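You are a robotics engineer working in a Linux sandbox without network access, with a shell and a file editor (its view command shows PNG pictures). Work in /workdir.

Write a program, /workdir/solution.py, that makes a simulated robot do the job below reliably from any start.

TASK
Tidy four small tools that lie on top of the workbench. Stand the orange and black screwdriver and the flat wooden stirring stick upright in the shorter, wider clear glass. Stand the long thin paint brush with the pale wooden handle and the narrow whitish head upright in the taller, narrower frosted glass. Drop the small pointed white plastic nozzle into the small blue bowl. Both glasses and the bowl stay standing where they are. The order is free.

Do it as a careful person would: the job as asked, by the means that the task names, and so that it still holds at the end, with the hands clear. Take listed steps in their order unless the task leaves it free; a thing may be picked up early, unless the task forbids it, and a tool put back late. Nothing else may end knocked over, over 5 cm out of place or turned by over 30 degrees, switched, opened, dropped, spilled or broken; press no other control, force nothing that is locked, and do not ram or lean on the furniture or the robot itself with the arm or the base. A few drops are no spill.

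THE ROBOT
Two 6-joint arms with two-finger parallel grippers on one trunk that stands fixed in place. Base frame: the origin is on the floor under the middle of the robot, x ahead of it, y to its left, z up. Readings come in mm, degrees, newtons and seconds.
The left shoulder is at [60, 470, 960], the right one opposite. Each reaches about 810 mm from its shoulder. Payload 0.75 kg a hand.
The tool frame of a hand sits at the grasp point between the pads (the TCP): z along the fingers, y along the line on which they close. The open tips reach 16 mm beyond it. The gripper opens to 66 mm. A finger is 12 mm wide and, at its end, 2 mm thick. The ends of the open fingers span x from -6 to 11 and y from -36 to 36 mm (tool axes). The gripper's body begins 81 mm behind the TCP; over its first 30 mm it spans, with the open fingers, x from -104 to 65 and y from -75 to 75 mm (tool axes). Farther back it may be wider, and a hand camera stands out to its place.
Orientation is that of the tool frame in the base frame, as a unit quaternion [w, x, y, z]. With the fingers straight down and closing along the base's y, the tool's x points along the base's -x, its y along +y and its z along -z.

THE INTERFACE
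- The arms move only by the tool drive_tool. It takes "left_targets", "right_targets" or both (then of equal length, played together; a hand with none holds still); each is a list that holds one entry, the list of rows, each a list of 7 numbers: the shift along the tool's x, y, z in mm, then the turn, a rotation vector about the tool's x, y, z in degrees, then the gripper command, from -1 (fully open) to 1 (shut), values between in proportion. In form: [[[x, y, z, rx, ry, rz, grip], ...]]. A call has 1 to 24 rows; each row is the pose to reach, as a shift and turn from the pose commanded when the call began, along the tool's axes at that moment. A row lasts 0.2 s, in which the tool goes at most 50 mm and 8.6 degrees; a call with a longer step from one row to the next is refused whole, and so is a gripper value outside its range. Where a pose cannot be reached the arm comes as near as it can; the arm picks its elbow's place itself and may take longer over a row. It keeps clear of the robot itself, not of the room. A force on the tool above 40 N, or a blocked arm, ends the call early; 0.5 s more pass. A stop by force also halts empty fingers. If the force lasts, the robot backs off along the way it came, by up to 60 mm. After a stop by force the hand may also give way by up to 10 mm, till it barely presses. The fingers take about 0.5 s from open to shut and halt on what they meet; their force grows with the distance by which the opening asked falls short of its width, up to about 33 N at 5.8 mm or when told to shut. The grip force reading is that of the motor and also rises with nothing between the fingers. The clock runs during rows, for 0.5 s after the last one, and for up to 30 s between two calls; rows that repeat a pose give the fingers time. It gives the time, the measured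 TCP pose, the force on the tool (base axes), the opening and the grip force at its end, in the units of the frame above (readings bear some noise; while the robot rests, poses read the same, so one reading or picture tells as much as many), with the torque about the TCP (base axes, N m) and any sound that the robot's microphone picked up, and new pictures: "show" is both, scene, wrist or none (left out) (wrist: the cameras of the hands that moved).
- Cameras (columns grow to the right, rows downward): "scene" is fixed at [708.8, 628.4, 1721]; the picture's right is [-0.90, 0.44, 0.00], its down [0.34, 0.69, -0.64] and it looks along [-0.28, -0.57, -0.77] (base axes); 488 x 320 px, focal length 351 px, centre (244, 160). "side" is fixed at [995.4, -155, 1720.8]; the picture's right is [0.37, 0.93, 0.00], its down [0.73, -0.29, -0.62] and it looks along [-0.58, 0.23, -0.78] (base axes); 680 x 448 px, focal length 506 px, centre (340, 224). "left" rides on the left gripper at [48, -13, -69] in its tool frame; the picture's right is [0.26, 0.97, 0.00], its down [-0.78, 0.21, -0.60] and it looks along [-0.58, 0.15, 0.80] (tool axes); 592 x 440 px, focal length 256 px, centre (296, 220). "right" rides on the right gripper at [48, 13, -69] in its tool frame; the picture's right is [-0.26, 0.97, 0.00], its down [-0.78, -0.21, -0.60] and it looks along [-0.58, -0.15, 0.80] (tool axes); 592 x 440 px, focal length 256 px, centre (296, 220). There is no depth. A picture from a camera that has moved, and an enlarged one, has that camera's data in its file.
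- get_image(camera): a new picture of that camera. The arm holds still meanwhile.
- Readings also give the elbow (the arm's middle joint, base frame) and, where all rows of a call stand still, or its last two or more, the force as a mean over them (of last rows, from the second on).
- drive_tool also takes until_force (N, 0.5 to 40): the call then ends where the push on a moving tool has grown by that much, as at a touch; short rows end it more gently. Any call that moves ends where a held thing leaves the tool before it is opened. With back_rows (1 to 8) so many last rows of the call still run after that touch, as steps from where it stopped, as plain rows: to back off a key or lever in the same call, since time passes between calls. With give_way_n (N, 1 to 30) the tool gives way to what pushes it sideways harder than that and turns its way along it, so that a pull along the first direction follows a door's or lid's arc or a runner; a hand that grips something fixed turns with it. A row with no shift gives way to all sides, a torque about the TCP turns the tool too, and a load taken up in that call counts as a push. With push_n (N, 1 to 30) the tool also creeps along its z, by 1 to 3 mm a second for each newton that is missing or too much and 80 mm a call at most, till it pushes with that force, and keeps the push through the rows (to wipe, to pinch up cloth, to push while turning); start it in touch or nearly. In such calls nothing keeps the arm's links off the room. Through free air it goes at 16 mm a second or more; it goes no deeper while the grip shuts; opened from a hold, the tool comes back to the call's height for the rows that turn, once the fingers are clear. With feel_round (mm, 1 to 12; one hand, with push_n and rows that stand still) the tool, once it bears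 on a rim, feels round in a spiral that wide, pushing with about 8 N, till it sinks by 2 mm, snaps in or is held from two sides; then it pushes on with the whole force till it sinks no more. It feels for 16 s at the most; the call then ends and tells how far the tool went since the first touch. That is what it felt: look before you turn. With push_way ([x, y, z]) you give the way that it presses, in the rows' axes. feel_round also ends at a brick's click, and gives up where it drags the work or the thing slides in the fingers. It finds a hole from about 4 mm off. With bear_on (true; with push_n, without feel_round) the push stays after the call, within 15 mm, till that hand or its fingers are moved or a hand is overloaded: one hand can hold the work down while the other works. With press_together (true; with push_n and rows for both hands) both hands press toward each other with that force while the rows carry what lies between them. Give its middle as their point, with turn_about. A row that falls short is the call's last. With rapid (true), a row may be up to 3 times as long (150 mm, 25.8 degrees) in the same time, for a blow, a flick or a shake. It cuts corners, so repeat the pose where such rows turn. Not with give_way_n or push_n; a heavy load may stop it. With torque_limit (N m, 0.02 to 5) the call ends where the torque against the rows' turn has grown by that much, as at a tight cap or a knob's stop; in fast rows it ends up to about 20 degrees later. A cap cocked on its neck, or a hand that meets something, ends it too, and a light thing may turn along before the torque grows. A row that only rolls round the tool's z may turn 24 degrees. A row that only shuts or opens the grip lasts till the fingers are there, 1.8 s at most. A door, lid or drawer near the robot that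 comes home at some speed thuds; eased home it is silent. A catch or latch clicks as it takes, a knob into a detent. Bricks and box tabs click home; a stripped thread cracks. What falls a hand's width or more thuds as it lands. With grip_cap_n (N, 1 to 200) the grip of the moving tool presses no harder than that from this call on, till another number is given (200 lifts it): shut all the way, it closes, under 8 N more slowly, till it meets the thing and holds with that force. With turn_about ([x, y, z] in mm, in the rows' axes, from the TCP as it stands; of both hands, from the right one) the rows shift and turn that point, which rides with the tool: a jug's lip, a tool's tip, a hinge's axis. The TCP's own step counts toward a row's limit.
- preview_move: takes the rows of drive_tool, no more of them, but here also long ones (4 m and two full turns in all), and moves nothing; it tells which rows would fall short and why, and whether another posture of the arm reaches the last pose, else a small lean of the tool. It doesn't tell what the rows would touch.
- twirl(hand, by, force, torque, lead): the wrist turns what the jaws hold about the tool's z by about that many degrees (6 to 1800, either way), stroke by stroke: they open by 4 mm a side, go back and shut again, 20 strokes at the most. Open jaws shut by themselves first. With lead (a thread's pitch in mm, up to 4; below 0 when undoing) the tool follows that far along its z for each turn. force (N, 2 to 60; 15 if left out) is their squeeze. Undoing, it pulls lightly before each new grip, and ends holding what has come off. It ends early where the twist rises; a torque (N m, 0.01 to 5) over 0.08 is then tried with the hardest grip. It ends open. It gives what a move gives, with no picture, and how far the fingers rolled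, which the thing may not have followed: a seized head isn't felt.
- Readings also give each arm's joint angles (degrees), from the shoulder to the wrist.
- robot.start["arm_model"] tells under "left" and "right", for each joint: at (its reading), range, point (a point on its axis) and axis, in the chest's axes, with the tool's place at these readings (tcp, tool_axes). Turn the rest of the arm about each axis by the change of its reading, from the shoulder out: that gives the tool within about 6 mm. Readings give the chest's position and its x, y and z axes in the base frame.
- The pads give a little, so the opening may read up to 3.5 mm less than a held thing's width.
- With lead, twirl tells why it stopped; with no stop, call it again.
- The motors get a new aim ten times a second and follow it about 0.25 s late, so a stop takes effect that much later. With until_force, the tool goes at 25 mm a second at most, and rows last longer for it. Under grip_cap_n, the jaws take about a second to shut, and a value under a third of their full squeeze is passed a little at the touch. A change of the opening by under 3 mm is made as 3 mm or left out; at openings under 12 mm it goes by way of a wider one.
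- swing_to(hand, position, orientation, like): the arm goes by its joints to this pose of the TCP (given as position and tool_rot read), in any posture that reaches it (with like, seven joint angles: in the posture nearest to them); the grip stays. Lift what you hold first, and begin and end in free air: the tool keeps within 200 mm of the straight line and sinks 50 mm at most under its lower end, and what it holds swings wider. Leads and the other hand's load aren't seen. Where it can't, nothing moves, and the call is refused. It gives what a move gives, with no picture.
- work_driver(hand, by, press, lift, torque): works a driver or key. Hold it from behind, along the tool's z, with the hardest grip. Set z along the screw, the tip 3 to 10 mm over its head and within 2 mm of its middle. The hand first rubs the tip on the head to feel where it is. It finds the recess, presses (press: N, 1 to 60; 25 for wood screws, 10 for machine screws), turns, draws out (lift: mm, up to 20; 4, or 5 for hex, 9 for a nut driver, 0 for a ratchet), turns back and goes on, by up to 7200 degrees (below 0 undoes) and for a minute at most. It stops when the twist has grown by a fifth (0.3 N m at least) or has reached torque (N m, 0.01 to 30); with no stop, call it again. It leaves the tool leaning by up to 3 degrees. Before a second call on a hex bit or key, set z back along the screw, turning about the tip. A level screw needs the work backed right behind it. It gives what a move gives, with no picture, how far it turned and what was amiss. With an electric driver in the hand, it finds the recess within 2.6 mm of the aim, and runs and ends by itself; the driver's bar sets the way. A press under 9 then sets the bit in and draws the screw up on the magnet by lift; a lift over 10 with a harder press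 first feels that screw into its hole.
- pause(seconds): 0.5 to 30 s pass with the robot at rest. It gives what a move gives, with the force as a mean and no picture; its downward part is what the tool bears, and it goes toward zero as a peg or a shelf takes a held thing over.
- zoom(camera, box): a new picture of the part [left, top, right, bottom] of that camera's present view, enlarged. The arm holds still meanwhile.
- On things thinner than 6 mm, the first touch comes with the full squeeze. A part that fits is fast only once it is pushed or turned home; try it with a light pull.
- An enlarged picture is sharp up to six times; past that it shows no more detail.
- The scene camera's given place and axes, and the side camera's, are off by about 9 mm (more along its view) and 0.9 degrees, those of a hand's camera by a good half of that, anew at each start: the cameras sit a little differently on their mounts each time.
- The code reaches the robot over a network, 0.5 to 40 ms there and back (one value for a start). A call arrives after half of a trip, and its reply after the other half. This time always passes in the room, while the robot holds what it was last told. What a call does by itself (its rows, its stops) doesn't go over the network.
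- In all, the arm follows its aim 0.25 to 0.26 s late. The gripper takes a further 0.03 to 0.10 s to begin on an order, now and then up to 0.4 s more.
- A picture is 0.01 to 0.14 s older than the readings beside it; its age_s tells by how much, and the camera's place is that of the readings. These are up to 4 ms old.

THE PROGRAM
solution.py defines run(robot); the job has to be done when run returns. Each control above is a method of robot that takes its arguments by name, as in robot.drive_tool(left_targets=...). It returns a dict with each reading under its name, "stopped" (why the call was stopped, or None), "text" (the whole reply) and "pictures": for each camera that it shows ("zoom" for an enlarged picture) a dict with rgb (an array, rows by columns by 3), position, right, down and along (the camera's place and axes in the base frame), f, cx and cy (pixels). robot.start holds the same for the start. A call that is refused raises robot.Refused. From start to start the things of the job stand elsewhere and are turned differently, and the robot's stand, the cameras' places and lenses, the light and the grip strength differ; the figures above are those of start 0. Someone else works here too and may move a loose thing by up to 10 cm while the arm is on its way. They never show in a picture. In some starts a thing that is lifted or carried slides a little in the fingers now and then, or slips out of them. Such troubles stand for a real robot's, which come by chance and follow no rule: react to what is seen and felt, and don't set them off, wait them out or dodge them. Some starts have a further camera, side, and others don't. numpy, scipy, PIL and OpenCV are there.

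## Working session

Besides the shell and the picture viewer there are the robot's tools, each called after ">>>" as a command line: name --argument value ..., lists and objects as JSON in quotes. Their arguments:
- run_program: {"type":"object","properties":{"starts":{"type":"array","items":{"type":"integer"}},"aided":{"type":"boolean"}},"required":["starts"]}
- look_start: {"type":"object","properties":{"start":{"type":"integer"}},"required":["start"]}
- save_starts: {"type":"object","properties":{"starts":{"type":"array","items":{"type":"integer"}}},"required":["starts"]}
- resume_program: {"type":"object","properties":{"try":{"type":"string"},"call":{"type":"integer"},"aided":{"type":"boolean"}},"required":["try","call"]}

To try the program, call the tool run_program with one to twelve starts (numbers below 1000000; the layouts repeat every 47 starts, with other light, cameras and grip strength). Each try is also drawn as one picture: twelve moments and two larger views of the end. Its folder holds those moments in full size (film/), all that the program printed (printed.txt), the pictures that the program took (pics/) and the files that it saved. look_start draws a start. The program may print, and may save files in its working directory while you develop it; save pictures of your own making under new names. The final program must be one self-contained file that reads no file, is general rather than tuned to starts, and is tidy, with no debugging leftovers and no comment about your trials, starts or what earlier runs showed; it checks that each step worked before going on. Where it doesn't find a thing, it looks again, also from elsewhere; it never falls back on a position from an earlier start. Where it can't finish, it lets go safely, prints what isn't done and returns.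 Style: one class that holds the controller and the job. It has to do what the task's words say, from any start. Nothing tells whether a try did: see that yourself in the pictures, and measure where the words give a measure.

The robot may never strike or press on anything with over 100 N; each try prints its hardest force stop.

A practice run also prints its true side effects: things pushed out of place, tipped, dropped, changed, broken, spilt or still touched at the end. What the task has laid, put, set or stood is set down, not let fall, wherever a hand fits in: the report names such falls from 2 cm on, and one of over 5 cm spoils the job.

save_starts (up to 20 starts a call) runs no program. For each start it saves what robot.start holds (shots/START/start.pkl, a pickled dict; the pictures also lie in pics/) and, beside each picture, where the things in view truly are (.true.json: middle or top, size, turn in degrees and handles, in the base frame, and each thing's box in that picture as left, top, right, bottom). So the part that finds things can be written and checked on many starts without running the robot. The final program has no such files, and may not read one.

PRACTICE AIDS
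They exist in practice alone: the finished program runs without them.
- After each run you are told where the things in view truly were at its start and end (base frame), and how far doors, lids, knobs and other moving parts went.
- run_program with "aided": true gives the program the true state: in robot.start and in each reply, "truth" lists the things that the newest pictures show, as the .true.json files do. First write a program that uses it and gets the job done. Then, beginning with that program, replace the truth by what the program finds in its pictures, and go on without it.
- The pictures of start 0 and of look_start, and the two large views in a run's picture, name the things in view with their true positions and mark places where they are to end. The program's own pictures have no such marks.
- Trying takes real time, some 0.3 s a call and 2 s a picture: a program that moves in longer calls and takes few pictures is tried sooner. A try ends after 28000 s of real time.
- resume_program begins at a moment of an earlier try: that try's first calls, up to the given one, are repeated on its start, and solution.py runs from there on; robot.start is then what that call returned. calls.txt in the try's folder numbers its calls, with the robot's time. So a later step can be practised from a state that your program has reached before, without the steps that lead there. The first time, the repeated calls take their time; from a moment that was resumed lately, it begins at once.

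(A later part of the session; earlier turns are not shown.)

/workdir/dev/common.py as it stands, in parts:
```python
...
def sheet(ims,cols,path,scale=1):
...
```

```bash
cd /workdir/runs; cat > ../dev/log.sh <<'E'
#!/bin/sh
# usage: log.sh RUN [pattern to drop]
grep -v "${2:-settle\|align\|travel\|find .* True  *q\|has_moved .* False\|grip .* 66}" /workdir/runs/$1/dev.log | cut -c1-${3:-230}
E
chmod +x ../dev/log.sh; ../dev/log.sh 011_start2 | awk '/PICK/{n++} n<=1||n>=9' ; cd 011_start1; python - <<'E'
import glob,cv2,numpy as np
fs=sorted(glob.glob('v*_load.jpg'))[:4]+sorted(glob.glob('../011_start2/v*_load.jpg'))[:4]
import sys; sys.path.insert(0,'/workdir/dev')
from common import sheet
sheet([cv2.imread(f)[...,::-1] for f in fs],2,'/workdir/dev/a.png',0.7)
E
```

```text
[26 t20 c7] survey 8 879.7171328002494 ['side', 'scene'] [array([13.1, -1.1, -7.5]), array([11. ,  8.3, -2.2])]
[26 t20 c27] plan nozzle ('right', np.float64(2.6), 'at', array([10.2,  0. , 11. ]), 'z', [-1.0, -0.0, -0.0], 'x', [0.0, 0.0, -1.0], False)
[26 t20 c27] PICK nozzle
[39 t56 c28]   grip right 40 -> 39.9 0.2 tcp [ 447.4 -171.2  932. ]
[41 t60 c28]   grip right 0 -> 14.8 11.3 tcp [ 447.2 -169.3  896.7]
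[44 t63 c28]   load False 4 q0.62/s1.9 foot moved [-2.   1.3  3.6] turn [ 1.2 -0.4 -0. ] foot-home [-240.7  -33.8   93.4] mid [ 463.4 -185.2  970.8] true [460.0, -182.0, 975.0] tilt 1 z [967.0, 983.0] w14.8
[44 t63 c28] PUT
[56 t78 c30]   load None 5 q0.39/s3.2 q0.40/s3.1 q0.40/s3.1 foot moved [-0.  0.  0.] turn [-0. -0. -0.] foot-home [ 11.9   5.8 135.1] mid [ 678.  -132.6  992.6] true [680.0, -134.0, 999.0] tilt 49 z [973.0, 1025.0] w14.8
[56 t78 c30] >>> the nozzle is not seen in the right hand
[62 t96 c30]   grip right 40 -> 39.5 0.0 tcp [ 389.6 -129.4  903.5]
[82 t128 c41] plan nozzle ('right', np.float64(3.0), 'at', array([10.3,  0. , 11. ]), 'z', [-1.0, -0.0, -0.0], 'x', [0.0, 0.0, 1.0], False)
[529 t731 c145] PICK nozzle
[543 t745 c147]   grip right 40 -> 39.9 0.0 tcp [ 483.2 -125.5  931.7]
[546 t750 c147]   grip right 0 -> 14.8 13.2 tcp [ 495.2 -124.4  896.8]
[549 t753 c147]   load False 49 q0.55/s1.8 q0.55/s1.8 q0.56/s1.8 foot moved [-3.3  0.4  2.4] turn [ 0.   1.5 -0. ] foot-home [-209.1    9.4   87.1] mid [ 447.8 -125.6  965.7] true [446.0, -124.0, 969.0] tilt 59 z [957.0, 982.0] w1
[549 t753 c147] PUT
[563 t763 c149]   load False 50 q0.45/s3.5 q0.51/s3.2 q0.52/s3.2 foot moved [-1.1  0.1  0.8] turn [ 1.5 -2.9 -0. ] foot-home [ 24.7   9.5 122.9] mid [ 688.3 -126.4  985.4] true [683.0, -124.0, 988.0] tilt 80 z [963.0, 1012.0] w14.
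[569 t766 c150]   load False 51 q0.54/s3.2 q0.55/s3.2 q0.54/s3.2 foot moved [-0.5  0.9  1.4] turn [1.7 0.8 0. ] foot-home [ 26.9   8.5 123.1] mid [ 689.7 -128.2  987. ] true [686.0, -127.0, 990.0] tilt 80 z [967.0, 1013.0] w14.8
[578 t771 c151]   load False 52 q0.51/s3.0 q0.51/s3.0 q0.51/s3.0 foot moved [-0.3  1.1 -1. ] turn [ 1.8 -1.5  0. ] foot-home [30.  10.  92.6] mid [ 692.2 -128.2  955.4] true [687.0, -126.0, 959.0] tilt 81 z [936.0, 983.0] w14.8
[584 t774 c152]   load False 53 q0.45/s2.9 q0.45/s2.9 q0.45/s2.9 foot moved [1.8 3.  2.2] turn [-1.8  3.2  0. ] foot-home [26.5  6.9 59. ] mid [ 684.6 -128.2  924.6] true [684.0, -129.0, 926.0] tilt 82 z [903.0, 948.0] w14.8
[588 t780 c152]   grip right 40 -> 39.9 0.1 tcp [ 696.1 -137.3  935. ]
[607 t799 c162] find nozzle True done 54 q0.69/s4.9 q0.52/s4.8 q0.60/s5.0 q0.46/s5.0 [ 681.  -127.7  892.9] tilt 96 true [679.0, -126.0, 891.0] tilt 60 z [879.0, 904.0]
[609 t814 c164] plan screwdriver ('left', np.float64(5.4), 'at', array([ 10.9,  -1.9, 119.1]), 'z', [-0.97, 0.17, 0.17], 'x', [-0.2, 0.0, -1.0], False)
[609 t814 c164] PICK screwdriver
[623 t826 c166]   grip left 28 -> 28.1 0.1 tcp [511.5 265.3 932.9]
[625 t829 c166]   grip left 0 -> 4.9 32.6 tcp [518.6 267.3 899.3]
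[628 t832 c166]   load False 59 q0.62/s1.2 foot moved [ 2.3 -1.4  2.7] turn [ 0.5 -0.8 -0. ] foot-home [-129.2  138.4   98.7] mid [499.3 244.9 972.4] true [499.0, 248.0, 978.0] tilt 1 z [961.0, 994.0] w4.9
[628 t832 c166] PUT
[643 t847 c168]   load False 60 q0.38/s2.4 q0.52/s2.4 q0.42/s2.3 foot moved [ 1.5 10.2 -6.6] turn [-1.5 -5.1 -0. ] foot-home [ -6.7   6.3 130. ] mid [ 620.6    4.3 1112. ] true [618.0, 9.0, 1113.0] tilt 89 z [1011.0, 1215.0] w4.9
[650 t851 c169]   load False 61 q0.54/s2.4 foot moved [ 1.2  0.8 -1. ] turn [-0.1 -0.9 -0. ] foot-home [  3.8  13.  136.2] mid [ 628.8   18.7 1118.6] true [626.0, 24.0, 1119.0] tilt 94 z [1016.0, 1223.0] w4.9
[656 t854 c170]   load False 62 q0.57/s2.6 foot moved [-0.9  2.5  0.5] turn [0.4 0.4 0. ] foot-home [ 1.   6.5 83. ] mid [ 625.7   15.  1065.4] true [623.0, 21.0, 1066.0] tilt 96 z [962.0, 1170.0] w4.9
[664 t859 c170]   load False 63 q0.54/s2.6 foot moved [-0.1  0.9  0.3] turn [-0.1  0.6 -0. ] foot-home [ 0.2  7.3 31.6] mid [ 623.8   15.3 1014. ] true [621.0, 21.0, 1015.0] tilt 95 z [912.0, 1118.0] w4.9
[668 t864 c170]   grip left 28 -> 28.1 0.1 tcp [ 630.5   39.2 1019.1]
[687 t885 c178] find screwdriver True done 64 q0.67/s3.1 q0.66/s3.1 q0.66/s3.1 q0.67/s3.1 [625.7   9.3 993.7] tilt 1 true [622.0, 16.0, 993.0] tilt 93 z [891.0, 1096.0]
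[687 t885 c180] find nozzle True done 65 q0.60/s4.9 q0.47/s5.0 q0.60/s5.2 q0.42/s5.1 [ 680.8 -129.6  894.9] tilt 94 true [679.0, -126.0, 891.0] tilt 60 z [879.0, 904.0]
[689 t899 c182] plan stick ('right', np.float64(1.7), 'at', array([ 14.9,   0. , 180.4]), 'z', [-0.94, -0.0, -0.34], 'x', [-0.3, 0.0, 0.9], False)
[689 t899 c182] PICK stick
[699 t909 c183]   grip right 48 -> 47.9 0.0 tcp [418.7 -11.3 928.6]
[703 t914 c183]   grip right 0 -> 22.8 33.3 tcp [418.2   4.2 897.6]
[706 t916 c183]   load False 68 q0.45/s1.2 foot moved [-2.2 -2.6  0.7] turn [-0.8  0.1  0.3] foot-home [-239.8  144.3   74.4] mid [413.1  12.  953.7] true [412.0, 15.0, 955.0] tilt 1 z [951.0, 959.0] w22.8
[706 t916 c183] PUT
[724 t934 c186]   load False 69 q0.64/s2.3 foot moved [ 7.2  1.2 -7. ] turn [ 0.5 -1.2  0.2] foot-home [-14.6 -24.4 130. ] mid [ 604.5  -25.1 1149.7] true [603.0, -23.0, 1149.0] tilt 92 z [1009.0, 1289.0] w22.8
[733 t936 c187]   load False 70 q0.64/s2.3 foot moved [ 0.2  0.3 -1.5] turn [ 0.2 -0.2  0.1] foot-home [-10.4 -20.  136.2] mid [ 608.   -22.4 1155.9] true [607.0, -20.0, 1156.0] tilt 93 z [1016.0, 1296.0] w22.8
[741 t940 c187]   load False 71 q0.64/s2.4 foot moved [-0.3  0.1  0.6] turn [ 0.2  0.1 -0.2] foot-home [ -8.  -17.7  83. ] mid [ 609.9  -20.2 1102.7] true [608.0, -18.0, 1103.0] tilt 93 z [963.0, 1243.0] w22.8
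[747 t943 c188]   load False 72 q0.64/s2.4 foot moved [-1.8 -3.6 -1.2] turn [-0.6  0.3  0.1] foot-home [ -9.6 -10.5  27.9] mid [ 610.   -15.  1047.4] true [609.0, -13.0, 1050.0] tilt 94 z [910.0, 1190.0] w22.8
[753 t945 c188]   load False 73 q0.65/s2.4 foot moved [0.5 1.5 0.6] turn [ 0.3 -0.1 -0.1] foot-home [ -5.4 -17.4  30.7] mid [ 612.4  -19.5 1050.2] true [611.0, -17.0, 1052.0] tilt 93 z [912.0, 1192.0] w22.8
[758 t946 c189]   load False 74 q0.62/s2.4 foot moved [-0.6 -1.1 -0.6] turn [-0.2  0.2 -0.1] foot-home [ -7.3 -14.5  29.6] mid [ 611.   -18.2 1049.1] true [610.0, -16.0, 1051.0] tilt 94 z [911.0, 1191.0] w22.8
[762 t951 c189]   grip right 48 -> 47.9 0.0 tcp [ 602.1  -31.1 1086.9]
[780 t969 c194] find frosted glass False  75 q0.13/s2.0 q0.09/s1.5 q0.34/s2.9 q0.34/s2.8 q0.26/s2.8 q0.12/s2.3   true [604.0, 305.0, 938.0] tilt 0 z [880.0, 995.0]
[780 t969 c199] find screwdriver True done 76 q0.55/s3.1 q0.55/s3.1 q0.55/s3.1 q0.55/s3.1 [625.4  10.3 993.8] tilt 0 true [622.0, 16.0, 993.0] tilt 93 z [891.0, 1096.0]
[780 t969 c200] find stick True done 77 q0.64/s2.6 q0.64/s2.6 q0.41/s2.5 q0.64/s2.6 [ 602.1  -26.9 1027.2] tilt 12 true [601.0, -26.0, 1030.0] tilt 101 z [892.0, 1167.0]
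[780 t969 c201] find nozzle True done 78 q0.67/s4.8 q0.50/s4.8 q0.50/s5.2 q0.34/s5.5 [ 681.3 -127.6  893. ] tilt 97 true [679.0, -126.0, 891.0] tilt 60 z [879.0, 904.0]
[780 t969 c201] >>> looking again for frosted glass
[786 t993 c208] plan brush ('left', np.float64(0.4), 'at', array([  0.,   0., 142.]), 'z', [-0.94, -0.0, -0.34], 'x', [0.3, 0.0, -0.9], False)
[786 t993 c208] PICK brush
[799 t1008 c209]   grip left 44 -> 44.1 0.0 tcp [459.4 359.7 956.8]
[801 t1011 c209]   grip left 0 -> 15.2 33.4 tcp [460.8 355.1 921.1]
[804 t1013 c210]   load False 81 q0.50/s1.2 foot moved [ 1.3  4.5 -0.3] turn [ 1.5 -0.4  0. ] foot-home [-135.6  -73.1   94.2] mid [ 461.5  366.5 1010.9] true [459.0, 371.0, 1012.0] tilt 74 z [958.0, 1066.0] w15.2
[804 t1013 c210] PUT
[814 t1021 c211]   load False 82 q0.60/s1.8 foot moved [ 3.8  5.6 13.3] turn [-0.5  0.7  0. ] foot-home [ -6.3  -3.  168.2] mid [ 589.2  301.6 1190.7] true [589.0, 304.0, 1190.0] tilt 4 z [1046.0, 1333.0] w15.2
[819 t1023 c212]   load False 83 q0.56/s1.8 foot moved [ 1.1  0.5 -0.8] turn [-0.1 -0.2 -0. ] foot-home [ -4.1   3.6 152.4] mid [ 592.6  309.6 1175. ] true [592.0, 312.0, 1174.0] tilt 4 z [1031.0, 1317.0] w15.2
[824 t1026 c213]   load False 84 q0.56/s1.7 foot moved [-0.2  3.3 -1. ] turn [ 0.8 -0.1  0. ] foot-home [ 0.2 -1.1 86.8] mid [ 596.9  306.2 1109.3] true [597.0, 308.0, 1109.0] tilt 4 z [966.0, 1252.0] w15.2
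[829 t1030 c213]   load False 85 q0.52/s1.7 foot moved [-0.4  1.9  0.4] turn [0.3 0.1 0. ] foot-home [ 1.7 -3.2 26.5] mid [ 599.6  302.8 1049.3] true [600.0, 304.0, 1050.0] tilt 3 z [906.0, 1193.0] w15.2
[834 t1032 c214]   load False 86 q0.50/s1.7 foot moved [ 0.1 -0.3  0.1] turn [-0.1 -0.  -0. ] foot-home [ 0.4  0.8 25.7] mid [ 599.   305.9 1048.7] true [599.0, 308.0, 1049.0] tilt 3 z [906.0, 1192.0] w15.2
[836 t1035 c214]   grip left 44 -> 44.1 0.1 tcp [ 600.9  317.1 1020.3]
[853 t1049 c220] find brush True done 87 q0.47/s2.8 q0.47/s2.8 q0.47/s2.8 q0.31/s2.6 [ 586.5  310.5 1029. ] tilt 10 true [586.0, 313.0, 1027.0] tilt 9 z [884.0, 1171.0]
[853 t1049 c222] find screwdriver True done 88 q0.58/s3.8 q0.58/s3.8 q0.58/s3.8 q0.58/s3.8 [625.5  10.1 993.8] tilt 0 true [622.0, 16.0, 993.0] tilt 93 z [891.0, 1096.0]
[853 t1049 c223] find stick True done 89 q0.64/s2.9 q0.37/s2.8 q0.39/s2.8 q0.60/s2.9 [ 602.2  -27.3 1027.1] tilt 12 true [601.0, -26.0, 1030.0] tilt 101 z [892.0, 1167.0]
[853 t1049 c224] find nozzle True done 90 q0.72/s5.2 q0.55/s5.1 q0.51/s5.1 q0.57/s5.4 [ 681.1 -127.7  892.8] tilt 96 true [679.0, -126.0, 891.0] tilt 60 z [879.0, 904.0]
[855 t1063 c224] >>> the nozzle is in the bowl
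[855 t1063 c224] >>> the screwdriver is in the clear glass
[855 t1063 c224] >>> the stick is in the clear glass
[855 t1063 c224] >>> the brush is in the frosted glass
[855 t1063 c224] END
```

View /workdir/dev/a.png

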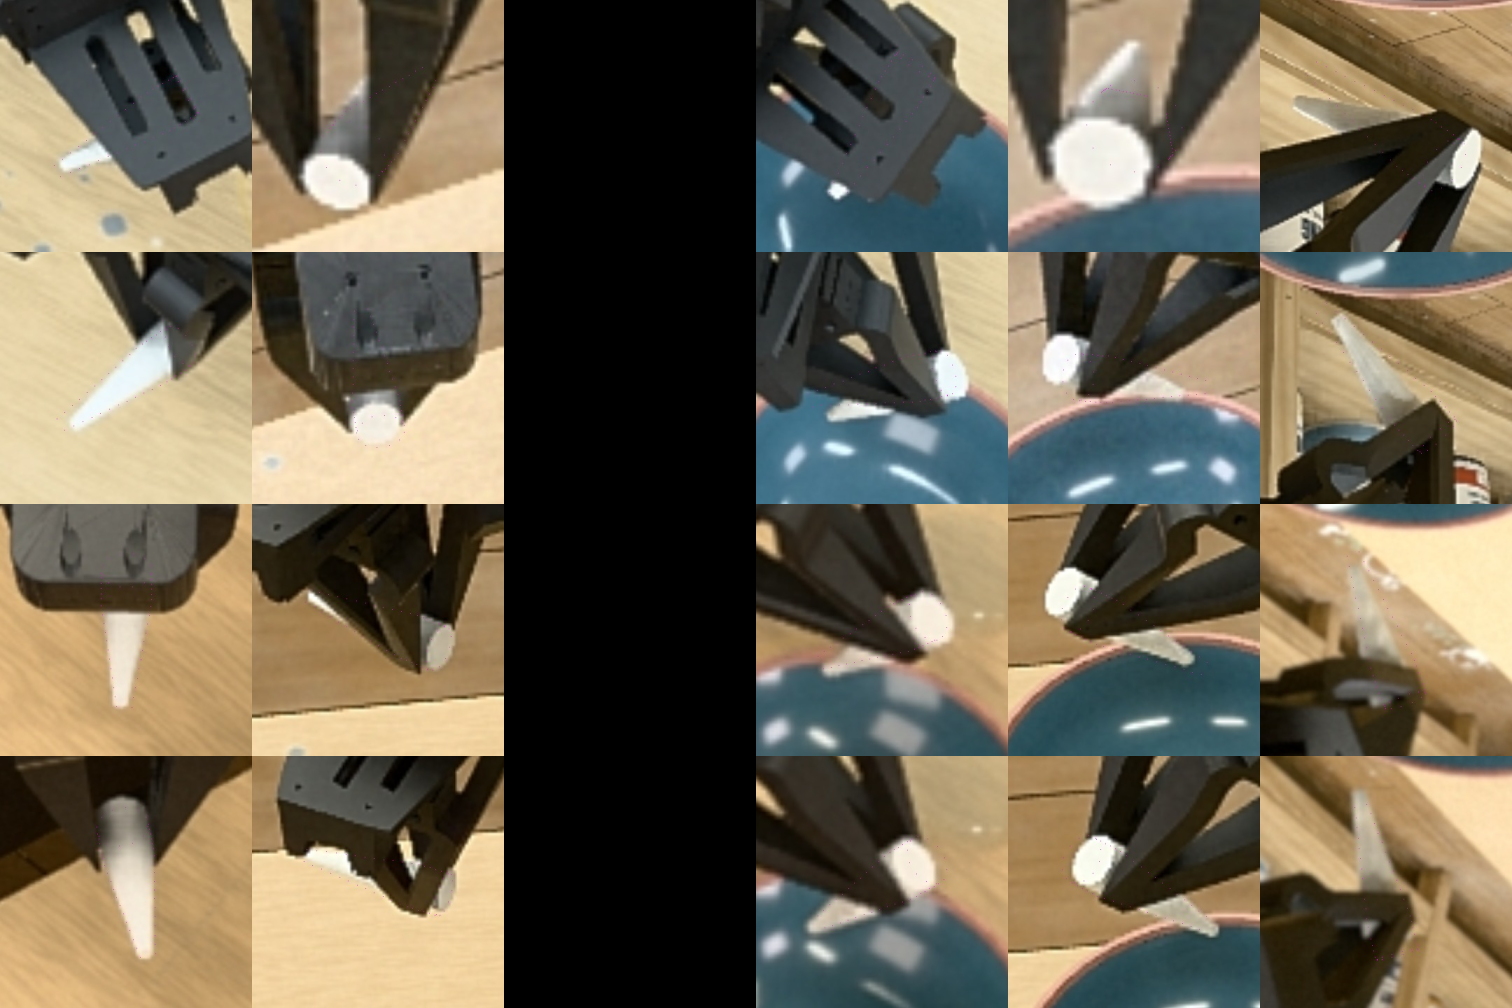

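```bash
cd /workdir/runs; ../dev/log.sh 011_start4 | head -12;  echo ...; grep -n 'PICK screw' 011_start4/dev.log; awk '/PICK screw/{f=1} f' 011_start4/dev.log | grep -v 'find .* True  *q\|has_moved .* False\|grip .* 66' | cut -c1-220; grep -B14 'straight on' 011_start21/dev.log | cut -c1-220
```

```text
[24 t21 c6] survey 8 879.273876686906 ['side', 'scene'] [array([-2.1, -0.2, -3.5]), array([ 1.8,  3.3, -0.4])]
[24 t21 c27] plan nozzle ('right', np.float64(8.1), 'at', array([ 9.1,  0. , 13.4]), 'z', [-0.97, -0.0, -0.26], 'x', [0.3, 0.0, -1.0], False)
[24 t21 c27] PICK nozzle
[41 t64 c28]   grip right 40 -> 40.0 0.1 tcp [ 569.1 -113.7  930.1]
[45 t70 c28]   grip right 0 -> 15.1 12.2 tcp [ 583.5 -116.1  898.5]
[48 t72 c29]   load False 4 q0.55/s1.7 q0.55/s1.7 q0.55/s1.8 foot moved [-0.8 -2.6  2.1] turn [ 2.   5.5 -0. ] foot-home [-172.9   27.9   83.6] mid [ 537.6 -126.3  964.5] true [532.0, -128.0, 962.0] tilt 1 z [954.0, 970.0] w15.1
[48 t72 c29] PUT
[48 t72 c29] >>> the right hand finds no way to put the nozzle away
[52 t81 c29]   grip right 40 -> 40.0 0.1 tcp [ 440.8 -138.9  898.9]
[70 t112 c39] plan nozzle ('right', np.float64(6.2), 'at', array([10.8,  0. , 13.9]), 'z', [-0.97, -0.0, -0.26], 'x', [-0.3, 0.0, 1.0], False)
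[70 t112 c39] PICK nozzle
[83 t123 c40]   grip right 40 -> 40.0 0.1 tcp [ 423.8 -136.3  928.9]
...
443:[584 t821 c174] PICK screwdriver
[584 t821 c174] PICK screwdriver
[585 t825 c174]   travel left [442.7 111.6 984.6] q [43.6 33.7 54.9 -1.2 89.  69.4] free 65
[588 t827 c174]   settle left 2 [-1.   0.4 -1.5] 0.4 F [-15.9  16.3  -6.9] trim [ 0.3  2.4 -1.6 -0.2  0.8  0.1]
[589 t827 c175]   align left True err [-2.1 -0.8 -1.8] [-0.3  1.1 -0.3]
[594 t832 c175]   settle left 2 [-0.2  1.   0. ] 0.2 F [ 17.6 -16.1   0. ] trim [ 0.1  1.7 -1.1 -0.4  0.8  0.1]
[595 t832 c176]   align left True err [-2.2 -0.7 -1.4] [-0.1  1.1  0.2]
[598 t834 c176]   grip left 28 -> 28.1 0.0 tcp [445.5 116.4 931.2]
[599 t835 c176]   settle left 0 [-0.9  0.1  0.5] 0.1 F [ 1.3 -1.9  4.8] trim [ 0.1  1.7 -1.1 -0.4  0.8  0.1]
[600 t837 c176]   grip left 0 -> 5.0 32.9 tcp [447.  116.1 897. ]
[603 t839 c176]   load False 58 q0.64/s1.7 foot moved [ 1.2  1.2 -1.3] turn [ 0.  -0.8  0. ] foot-home [-74.8 164.6 107.9] mid [474.  132.4 980.5] true [472.0, 129.0, 985.0] tilt 6 z [968.0, 1002.0] w5.0
[603 t839 c176] PUT
[604 t843 c176]   travel right [ 406.2  -78.8 1106.9] q [ 56.6  23.7  51.9 -21.6  88.5  11.4] free 65
[605 t843 c177]   align right True err [-0.8 -1.9  0.7] [-1.6  2.5 -5.1]
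[610 t854 c177]   travel left [ 643.2   22.6 1150.9] q [ 44.   43.2  44.5 -86.2  24.7 -95.2] free 39
[613 t856 c177]   settle left 2 [-0.3 -0.6 -0.9] 0.3 F [ 5.  -5.8 -8.1] trim [ 0.1  1.4 -1.5  1.8  0.3 -2.6]
[614 t856 c177]   align right True err [-0.8 -1.8  0.6] [-1.6  2.6 -5.1]
[618 t856 c178]   load False 59 q0.61/s2.7 foot moved [-7.5 -1.8  8.2] turn [-1.2  3.2 -0. ] foot-home [ 17.    0.2 144.1] mid [ 651.1   15.8 1125.5] true [645.0, 15.0, 1125.0] tilt 96 z [1022.0, 1228.0] w5.0
[621 t860 c178]   settle left 2 [-1.1 -0.8  0.8] 0.4 F [ 0.2 -2.1  3.6] trim [-0.   1.8 -1.6  0.7  0.  -1.2]
[622 t860 c178]   align right True err [-0.8 -1.9  0.7] [-1.4  2.7 -5.1]
[626 t860 c179]   load False 60 q0.63/s2.7 foot moved [ 0.3 -0.9 -1. ] turn [-0.4  0.1  0. ] foot-home [  8.4   0.2 136.7] mid [ 648.5   16.  1118.4] true [643.0, 15.0, 1117.0] tilt 92 z [1014.0, 1220.0] w5.0
[630 t865 c179]   settle left 3 [-0.7 -0.7  0.6] 0.2 F [ 5.6 -5.1 -5.8] trim [ 0.1  1.3 -0.9 -0.5  0.2 -0. ]
[631 t865 c179]   align right True err [-0.7 -1.9  0.7] [-1.6  2.9 -5. ]
[634 t865 c179]   load False 61 q0.60/s2.5 foot moved [-0.9  1.6  1.7] turn [ 0.1  0.5 -0. ] foot-home [ 8.3 -2.5 84.9] mid [ 647.7   14.2 1066.5] true [642.0, 13.0, 1067.0] tilt 93 z [964.0, 1170.0] w5.0
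[636 t869 c179]   settle left 1 [-0.6 -0.4  0.1] 0.2 F [-14.9  11.5   1.4] trim [-0.   1.6 -1.   0.1  0.1 -0.6]
[637 t869 c180]   align right True err [-0.8 -1.8  0.6] [-1.9  2.6 -5. ]
[640 t869 c180]   load False 62 q0.52/s2.4 foot moved [ 0.1  0.7 -0.3] turn [ 0.  -0.1 -0. ] foot-home [ 6.4  0.  30.4] mid [ 646.9   15.7 1012.1] true [641.0, 14.0, 1012.0] tilt 92 z [909.0, 1114.0] w5.0
[642 t871 c180]   settle left 1 [0.5 1.3 0.2] 0.5 F [-10.6   9.6   3.5] trim [-0.   1.6 -1.1 -0.2  0.1 -0.1]
[643 t874 c180]   grip left 28 -> 28.1 0.1 tcp [ 642.5   24.3 1022.6]
[646 t883 c180]   travel left [ 250.  470. 1200.] q [  0.  -25.2  86.7   0.  118.5   0. ] free 51
[648 t888 c180]   travel right [ 250. -470. 1200.] q [  0.  -25.2  86.7   0.  118.5   0. ] free 65
[657 t891 c180]   travel left [ 327.4  200.4 1099.8] q [48.4 -6.9 92.1 -6.1 78.2 48.6] free 65
[658 t891 c181]   align left True err [-2.6 -0.  -1.4] [-0.3  2.9 -1.3]
[659 t894 c181]   travel right [ 331.9  -53.8 1076.8] q [ 63.3  18.9  63.6 -16.4  84.7  69. ] free 65
[660 t894 c181]   align right True err [-2.3 -0.9  0.6] [ 3.8  4.7 -4.6]
[660 t894 c187] find screwdriver True done 63 q0.54/s2.7 q0.54/s2.7 q0.54/s2.7 q0.21/s2.4 [646.1  15.1 994.4] tilt 1 true [640.0, 13.0, 993.0] tilt 93 z [891.0, 1096.0]
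[660 t894 c190] find nozzle True done 64 q0.79/s3.8 q0.59/s3.8 q0.48/s3.9 q0.77/s3.7 [ 734.7 -140.4  894.9] tilt 96 true [729.0, -140.0, 889.0] tilt 119 z [874.0, 904.0]
[661 t907 c190]   travel right [ 250. -470. 1200.] q [  0.  -25.2  86.7   0.  118.5   0. ] free 65
[662 t909 c190]   travel left [ 250.  470. 1200.] q [  0.  -25.2  86.7   0.  118.5   0. ] free 65
[662 t909 c191] plan stick ('right', np.float64(1.6), 'at', array([ 14.2,   0. , 177.5]), 'z', [-0.98, -0.0, -0.17], 'x', [0.2, 0.0, -1.0], False)
[662 t909 c191] PICK stick
[664 t916 c191]   travel right [421.  -57.4 979.7] q [  51.4   34.2   55.6   -7.1   81.6 -129. ] free 65
[667 t919 c191]   settle right 2 [ 0.1 -0.6  0.7] 0.2 F [18.2 22.7  4.5] trim [-0.2  0.9  0.2  0.6  0.2 -0.4]
[668 t919 c191]   align right True err [0.3 1.4 0.5] [ 2.6 -7.4 -3. ]
[671 t921 c192]   settle right 0 [ 0.2 -1.  -0.8] 0.3 F [-1.3 -0.8  4. ] trim [-0.2  0.9  0.2  0.6  0.2 -0.4]
[672 t921 c192]   align right True err [0.1 1.5 0.4] [ 2.4 -7.8 -2.4]
[675 t923 c192]   grip right 48 -> 47.9 0.0 tcp [432.4 -63.2 928.5]
[678 t926 c192]   settle right 2 [ 0.2 -0.4  4.9] 0.6 F [-0.6  3.  20.7] trim [-0.2  1.8  0.2  0.6 -0.4 -0.4]
[679 t928 c192]   grip right 0 -> 23.0 33.2 tcp [444.  -62.5 898.2]
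[682 t930 c192]   load False 67 q0.60/s1.2 foot moved [-3.5  0.6  0.4] turn [ 0.9  1.3 -0.6] foot-home [-38.3 -75.5  77.7] mid [460.3 -62.7 961.2] true [458.0, -64.0, 960.0] tilt 1 z [955.0, 965.0] w22.7
[682 t930 c192] PUT
[683 t933 c193]   travel left [ 465.4  181.5 1102.2] q [ 28.1  14.   67.7  18.9  78.5 -23.2] free 65
[684 t933 c193]   align left True err [-2.3  2.8 -1.4] [5.4 2.  0.6]
[689 t943 c194]   travel right [ 581.6   -0.3 1192.3] q [ 49.5  34.7  49.6 -73.4  28.4  73.1] free 20
[693 t946 c194]   settle right 3 [ 1.  -0.5 -0. ] 0.4 F [ 0.6  0.8 -6.6] trim [-0.3  0.8 -0.1  0.6 -0.3 -0.1]
[694 t946 c194]   align left True err [-2.3  2.7 -1.4] [5.2 2.  0.6]
[698 t946 c195]   load False 68 q0.38/s2.1 q0.38/s2.1 q0.36/s2.1 foot moved [-6.3  4.6  4.7] turn [-0.6  1.6 -2.5] foot-home [-16.3 -12.8 141.4] mid [ 603.1   -5.4 1159.3] true [592.0, 13.0, 1160.0] tilt 98 z [1021.0, 12
[699 t949 c195]   settle right 0 [ 0.3 -0.3  1.2] 0.4 F [16.2 21.7  0.8] trim [-0.3  0.8 -0.1  0.6 -0.3 -0.1]
[700 t949 c196]   align left True err [-2.3  2.7 -1.4] [5.1 2.  0.6]
[704 t949 c197]   load False 69 q0.34/s2.1 q0.34/s2.1 q0.34/s2.1 foot moved [  0.1  -1.  -10.1] turn [-0.7  0.2 -2.7] foot-home [-22.5  -7.  127.4] mid [ 599.7    0.2 1145.7] true [588.0, 19.0, 1157.0] tilt 97 z [1017.0,
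[709 t956 c197]   settle right 4 [-1.6 -1.6  7.2] 0.6 F [-6.6 -3.4 11.7] trim [-0.3  2.5  0.4  2.2 -0.1 -0.9]
[710 t956 c198]   align left True err [-2.4  2.7 -1.4] [5.3 1.6 0.4]
[714 t956 c199]   load False 70 q0.37/s2.3 q0.38/s2.3 q0.34/s2.3 foot moved [ 2.  -1.6 -5.8] turn [ 0.2 -0.4 -2.9] foot-home [-20.3  -6.   83.5] mid [ 602.4    3.7 1102. ] true [590.0, 21.0, 1117.0] tilt 97 z [978.0, 125
[719 t963 c199]   settle right 4 [-1.7 -1.5 13.2] 1.3 F [-0.3  1.3 18.7] trim [-0.3  3.   1.1  1.  -0.3 -0.3]
[720 t963 c199]   align left True err [-2.3  2.8 -1.4] [5.5 1.4 0.3]
[724 t963 c201]   load False 71 q0.34/s2.4 q0.31/s2.3 q0.28/s2.4 foot moved [ 2.8 -1.4  0.3] turn [-0.4 -1.4  0.7] foot-home [-13.5  -2.5  44.4] mid [ 610.5    5.6 1063. ] true [591.0, 20.0, 1117.0] tilt 97 z [978.0, 125
[727 t968 c201]   settle right 2 [-2.4 -0.  12. ] 1.0 F [-0.9  2.7 19.4] trim [-0.5  3.   1.6  0.1 -0.6  0.7]
[728 t970 c201]   grip right 48 -> 47.9 0.0 tcp [ 595.7   -1.7 1038.8]
[731 t978 c201]   travel right [ 250. -470. 1200.] q [  0.  -25.2  86.7   0.  118.5   0. ] free 65
[733 t983 c201]   travel left [ 250.  470. 1200.] q [  0.  -25.2  86.7   0.  118.5   0. ] free 65
[742 t986 c201]   travel left [ 348.8  168.7 1114.3] q [ 51.4   5.4  74.  -10.8  90.8  51.3] free 65
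[743 t986 c201]   align left True err [-2.6 -0.1 -1.9] [ 0.   2.3 -1.4]
[744 t990 c201]   travel right [ 320.9  -72.8 1091.9] q [ 63.9  13.   69.8 -17.5  82.9  60.5] free 65
[745 t990 c202]   align right True err [-2.  -1.1  0.5] [ 3.1  4.2 -4.3]
[745 t990 c210] find screwdriver True done 72 q0.56/s2.7 q0.56/s2.7 q0.55/s2.7 q0.21/s2.5 [646.6  14.8 993.7] tilt 0 true [640.0, 13.0, 993.0] tilt 93 z [891.0, 1096.0]
[745 t990 c214] find nozzle True done 73 q0.81/s3.7 q0.58/s3.8 q0.47/s3.8 q0.81/s3.6 [ 732.9 -140.4  894.4] tilt 95 true [729.0, -140.0, 889.0] tilt 119 z [874.0, 904.0]
[746 t1006 c214]   travel left [ 250.  470. 1200.] q [  0.  -25.2  86.7   0.  118.5   0. ] free 65
[747 t1009 c214]   travel right [ 250. -470. 1200.] q [  0.  -25.2  86.7   0.  118.5   0. ] free 65
[747 t1009 c215] plan stick ('right', np.float64(2.0), 'at', array([ 14.3,   0. , 197.5]), 'z', [-0.98, -0.0, -0.17], 'x', [-0.2, 0.0, 1.0], False)
[747 t1009 c215] PICK stick
[748 t1013 c215]   travel right [ 531.6 -156.   981.1] q [ 32.1  40.4  44.2   4.4  87.4 -41.7] free 65
[751 t1016 c215]   settle right 2 [-0.7  0.6 -0.5] 0.5 F [ 3.   1.1 -6.1] trim [-0.3  1.2  0.3  0.4 -0.2 -0.3]
[752 t1016 c216]   align right True err [ 0.7 -0.8  0.5] [-1.9 -1.6 -1.4]
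[757 t1020 c216]   settle right 2 [-0.  -1.2 -0.8] 0.4 F [-18.4 -11.5  -2.9] trim [-0.3  1.2 -0.1 -0.   0.2 -0.2]
[758 t1020 c216]   align right True err [ 0.6 -0.8  0.4] [-2.1 -1.6 -0.9]
[761 t1022 c217]   grip right 48 -> 47.9 0.1 tcp [ 530.4 -149.7  929.7]
[764 t1025 c217]   settle right 2 [ 3.2 -3.1  5.6] 0.7 F [-12.2 -13.5  12.6] trim [ 0.2  2.   0.3  0.4 -0.1  0.1]
[765 t1026 c217]   grip right 0 -> 23.0 33.4 tcp [ 530.  -140.7  898.5]
[768 t1028 c217]   load False 76 q0.51/s1.4 foot moved [ 0.5 -1.3 -0.7] turn [-0.5 -1.2 -0.5] foot-home [-58.4  17.4  79.9] mid [ 540.1 -100.8  957.1] true [538.0, -102.0, 958.0] tilt 179 z [955.0, 961.0] w22.7
[768 t1028 c217] PUT
[769 t1032 c217]   travel left [ 458.   210.1 1115.8] q [ 30.7   8.8  71.1   6.1  78.1 -37.1] free 65
[770 t1032 c218]   align left True err [-1.9  3.1 -1.4] [ 5.5  1.6 -0.6]
[775 t1040 c218]   travel right [ 587.9   -6.2 1214.1] q [  49.    36.8   41.1  -62.2   32.2 -120.8] free 17
[779 t1043 c218]   settle right 3 [ 0.9 -0.9 -0.1] 0.1 F [19.  24.4  3.9] trim [-0.4  1.1 -0.5  1.3  0.  -1.2]
[780 t1043 c219]   align left True err [-1.9  3.  -1.4] [ 5.7  1.8 -0.6]
[784 t1043 c219]   load False 77 q0.52/s2.2 foot moved [-7.6 -8.7  4.5] turn [-0.1  2.9 -0.2] foot-home [-18.5   0.1 141.4] mid [ 605.     9.5 1159.9] true [602.0, 6.0, 1165.0] tilt 83 z [1026.0, 1304.0] w22.7
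[785 t1045 c219]   settle right 0 [ 0.7 -1.3  0.3] 0.4 F [-17.3 -20.3  -8.9] trim [-0.4  1.1 -0.5  1.3  0.  -1.2]
[786 t1045 c219]   align left True err [-1.9  3.  -1.4] [ 5.5  1.7 -0.5]
[790 t1045 c220]   load False 78 q0.57/s2.2 foot moved [-1.2  0.5  5.5] turn [-0.1  0.4  0.4] foot-home [-21.2 -11.5 142.4] mid [ 608.2    0.9 1161.6] true [606.0, -2.0, 1161.0] tilt 86 z [1021.0, 1301.0] w22.7
[791 t1047 c220]   settle right 0 [ 0.3 -0.9  0.7] 0.3 F [4.  2.5 5.2] trim [-0.4  1.1 -0.5  1.3  0.  -1.2]
[792 t1047 c220]   align left True err [-1.9  3.  -1.4] [ 5.5  1.7 -0.5]
[796 t1047 c221]   load False 79 q0.57/s2.2 foot moved [0.6 0.1 2.2] turn [ 0.3 -0.1 -0. ] foot-home [-22.1 -10.7 139.4] mid [ 607.3    2.5 1158.8] true [605.0, 0.0, 1156.0] tilt 86 z [1016.0, 1296.0] w22.7
[800 t1052 c221]   settle right 3 [-0.9  0.5 -1. ] 0.5 F [ 3.9  2.3 -5.9] trim [-0.2  0.9  0.1  0.4 -0.2 -0. ]
[801 t1052 c221]   align left True err [-1.9  3.  -1.4] [ 5.6  1.5 -0.5]
[805 t1052 c221]   load False 80 q0.59/s2.3 foot moved [ 1.4 -2.1 -1.8] turn [-0.3 -0.2  0.7] foot-home [-21.2  -6.6  79.2] mid [ 609.3    5.9 1098.7] true [607.0, 3.0, 1097.0] tilt 86 z [957.0, 1237.0] w22.7
[808 t1056 c221]   settle right 2 [ 0.7 -1.   0.3] 0.5 F [-7.8 -9.5  0.9] trim [-0.2  0.9  0.   0.6 -0.  -0.3]
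[809 t1056 c222]   align left True err [-1.9  3.  -1.4] [ 5.3  1.5 -0.7]
[813 t1056 c222]   load False 81 q0.58/s2.4 foot moved [ 1.5 -0.6 -2.3] turn [-0.2 -0.4 -1.2] foot-home [-15.5  -7.6  28.2] mid [ 615.3    4.7 1047.8] true [613.0, 2.0, 1046.0] tilt 86 z [906.0, 1186.0] w22.7
[814 t1059 c222]   settle right 0 [ 1.  -0.2  1.6] 0.2 F [1.6 3.  6.3] trim [-0.2  0.9  0.   0.6 -0.  -0.3]
[815 t1060 c222]   grip right 48 -> 47.9 0.1 tcp [ 603.    -9.3 1086.1]
[818 t1069 c222]   travel right [ 250. -470. 1200.] q [  0.  -25.2  86.7   0.  118.5   0. ] free 65
[820 t1074 c222]   travel left [ 250.  470. 1200.] q [  0.  -25.2  86.7   0.  118.5   0. ] free 65
[820 t1074 c222] >>> the nozzle is in the bowl
[820 t1074 c222] >>> the screwdriver is in the clear glass
[820 t1074 c222] >>> not done: the stick
[820 t1074 c222] >>> not done: the brush
[820 t1074 c222] END
[645 t790 c171]   has_moved nozzle False 57 q0.71/s3.5 [ 0.9 -0.1 -0.4] 3
[646 t792 c171]   grip right 40 -> 39.8 0.1 tcp [386.2 -79.8 931. ]
[647 t794 c171]   settle right 0 [-0.6  1.2  0.8] 0.4 F [0.7 2.2 7.1] trim [-0.  -0.1  0.2  0.5  0.  -0.1]
[648 t797 c171]   grip right 0 -> 14.9 12.3 tcp [389.3 -79.6 895.7]
[651 t799 c172]   load False 58 q0.43/s1.7 q0.44/s1.7 q0.49/s1.6 foot moved [-4.5 -1.3  1.5] turn [-2.2  7.   0. ] foot-home [-276.6   67.4   92.9] mid [365.6 -79.3 973.6] true [366.0, -80.0, 972.0] tilt 167 z [959.0, 98
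[651 t799 c172] PUT
[652 t803 c172]   travel left [ 447.7  112.8 1095.5] q [ 40.3  18.4  61.8   6.4  76.2 -23.1] free 65
[653 t803 c172]   align left True err [-1.   0.7  1. ] [3.3 1.1 2.4]
[656 t803 c172]   has_moved bowl False  q0.86/s2.9 [-0.3 -0.2 -0.2] 3
[657 t807 c172]   travel right [ 668.3 -142.3 1009. ] q [  32.6   45.3   41.2  -19.4   51.  -166.9] free 45
[661 t810 c172]   settle right 3 [-0.5 -1.5  0.5] 0.3 F [-24.9 -16.1  -6.2] trim [-0.  -0.8  1.8  0.2 -0.7  0.4]
[662 t810 c173]   align left True err [-1.   0.6  1.1] [3.  1.4 2.6]
[665 t810 c173]   has_moved bowl False  q0.78/s2.4 [ 0.8 -2.  -0.2] 3
[665 t810 c173]   load False 59 q0.43/s2.4 q0.51/s2.2 q0.50/s2.2 foot moved [-2.  -3.5  5.8] turn [ 0.3 -7.8 -0. ] foot-home [ 14.2   4.1 124.4] mid [ 666.3 -156.8  984.2] true [668.0, -154.0, 986.0] tilt 128 z [958.0, 1
[665 t810 c173] >>> the right hand cannot go straight on
```

```bash
cd /workdir/runs/011_start4; python - <<'E'
import glob,cv2,numpy as np
fs=['v067_load.jpg','v068_load.jpg','v077_load.jpg']
import sys; sys.path.insert(0,'/workdir/dev')
from common import sheet
sheet([cv2.imread(f)[...,::-1] for f in fs],1,'/workdir/dev/a.png',1.3)
E
grep -B8 'was stopped' dev.log | cut -c1-200
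```

```text
[458 t660 c143]   settle right 2 [ 0.2 -0.6  2.3] 0.4 F [-8.3 -8.9 12.4] trim [ 0.2  1.4 -0.1 -0.  -0.  -0.3]
[459 t663 c143]   grip right 0 -> 15.1 12.2 tcp [ 412.9 -166.7  897.5]
[462 t665 c143]   load False 43 q0.64/s1.7 foot moved [-0.  -3.  -0.6] turn [ 1.2 -0.2 -0. ] foot-home [-329.4   -8.9   91. ] mid [ 417.3 -184.3  968.6] true [416.0, -186.0, 968.0] tilt 61 z [956.0, 9
[462 t665 c143] PUT
[463 t669 c143]   travel left [ 433.5  109.1 1128.4] q [41.  17.4 57.1  8.1 80.8 -9.1] free 65
[464 t669 c144]   align left True err [-2.7  2.3 -1.5] [4.  2.6 0.2]
[467 t669 c144]   has_moved bowl False  q0.82/s2.9 [-0.8  3.2  0. ] 3
[470 t681 c144]   travel right [ 725.1 -132.7 1010.5] q [  25.9   52.3   34.8    6.8   33.3 -162.7] free 51
[473 t684 c144] >>> the right hand was stopped: stopped in row 1 (right hand): the force on the tool passed its limit at 40 N (the readings are from after the stop); the commanded pose is now the meas
```

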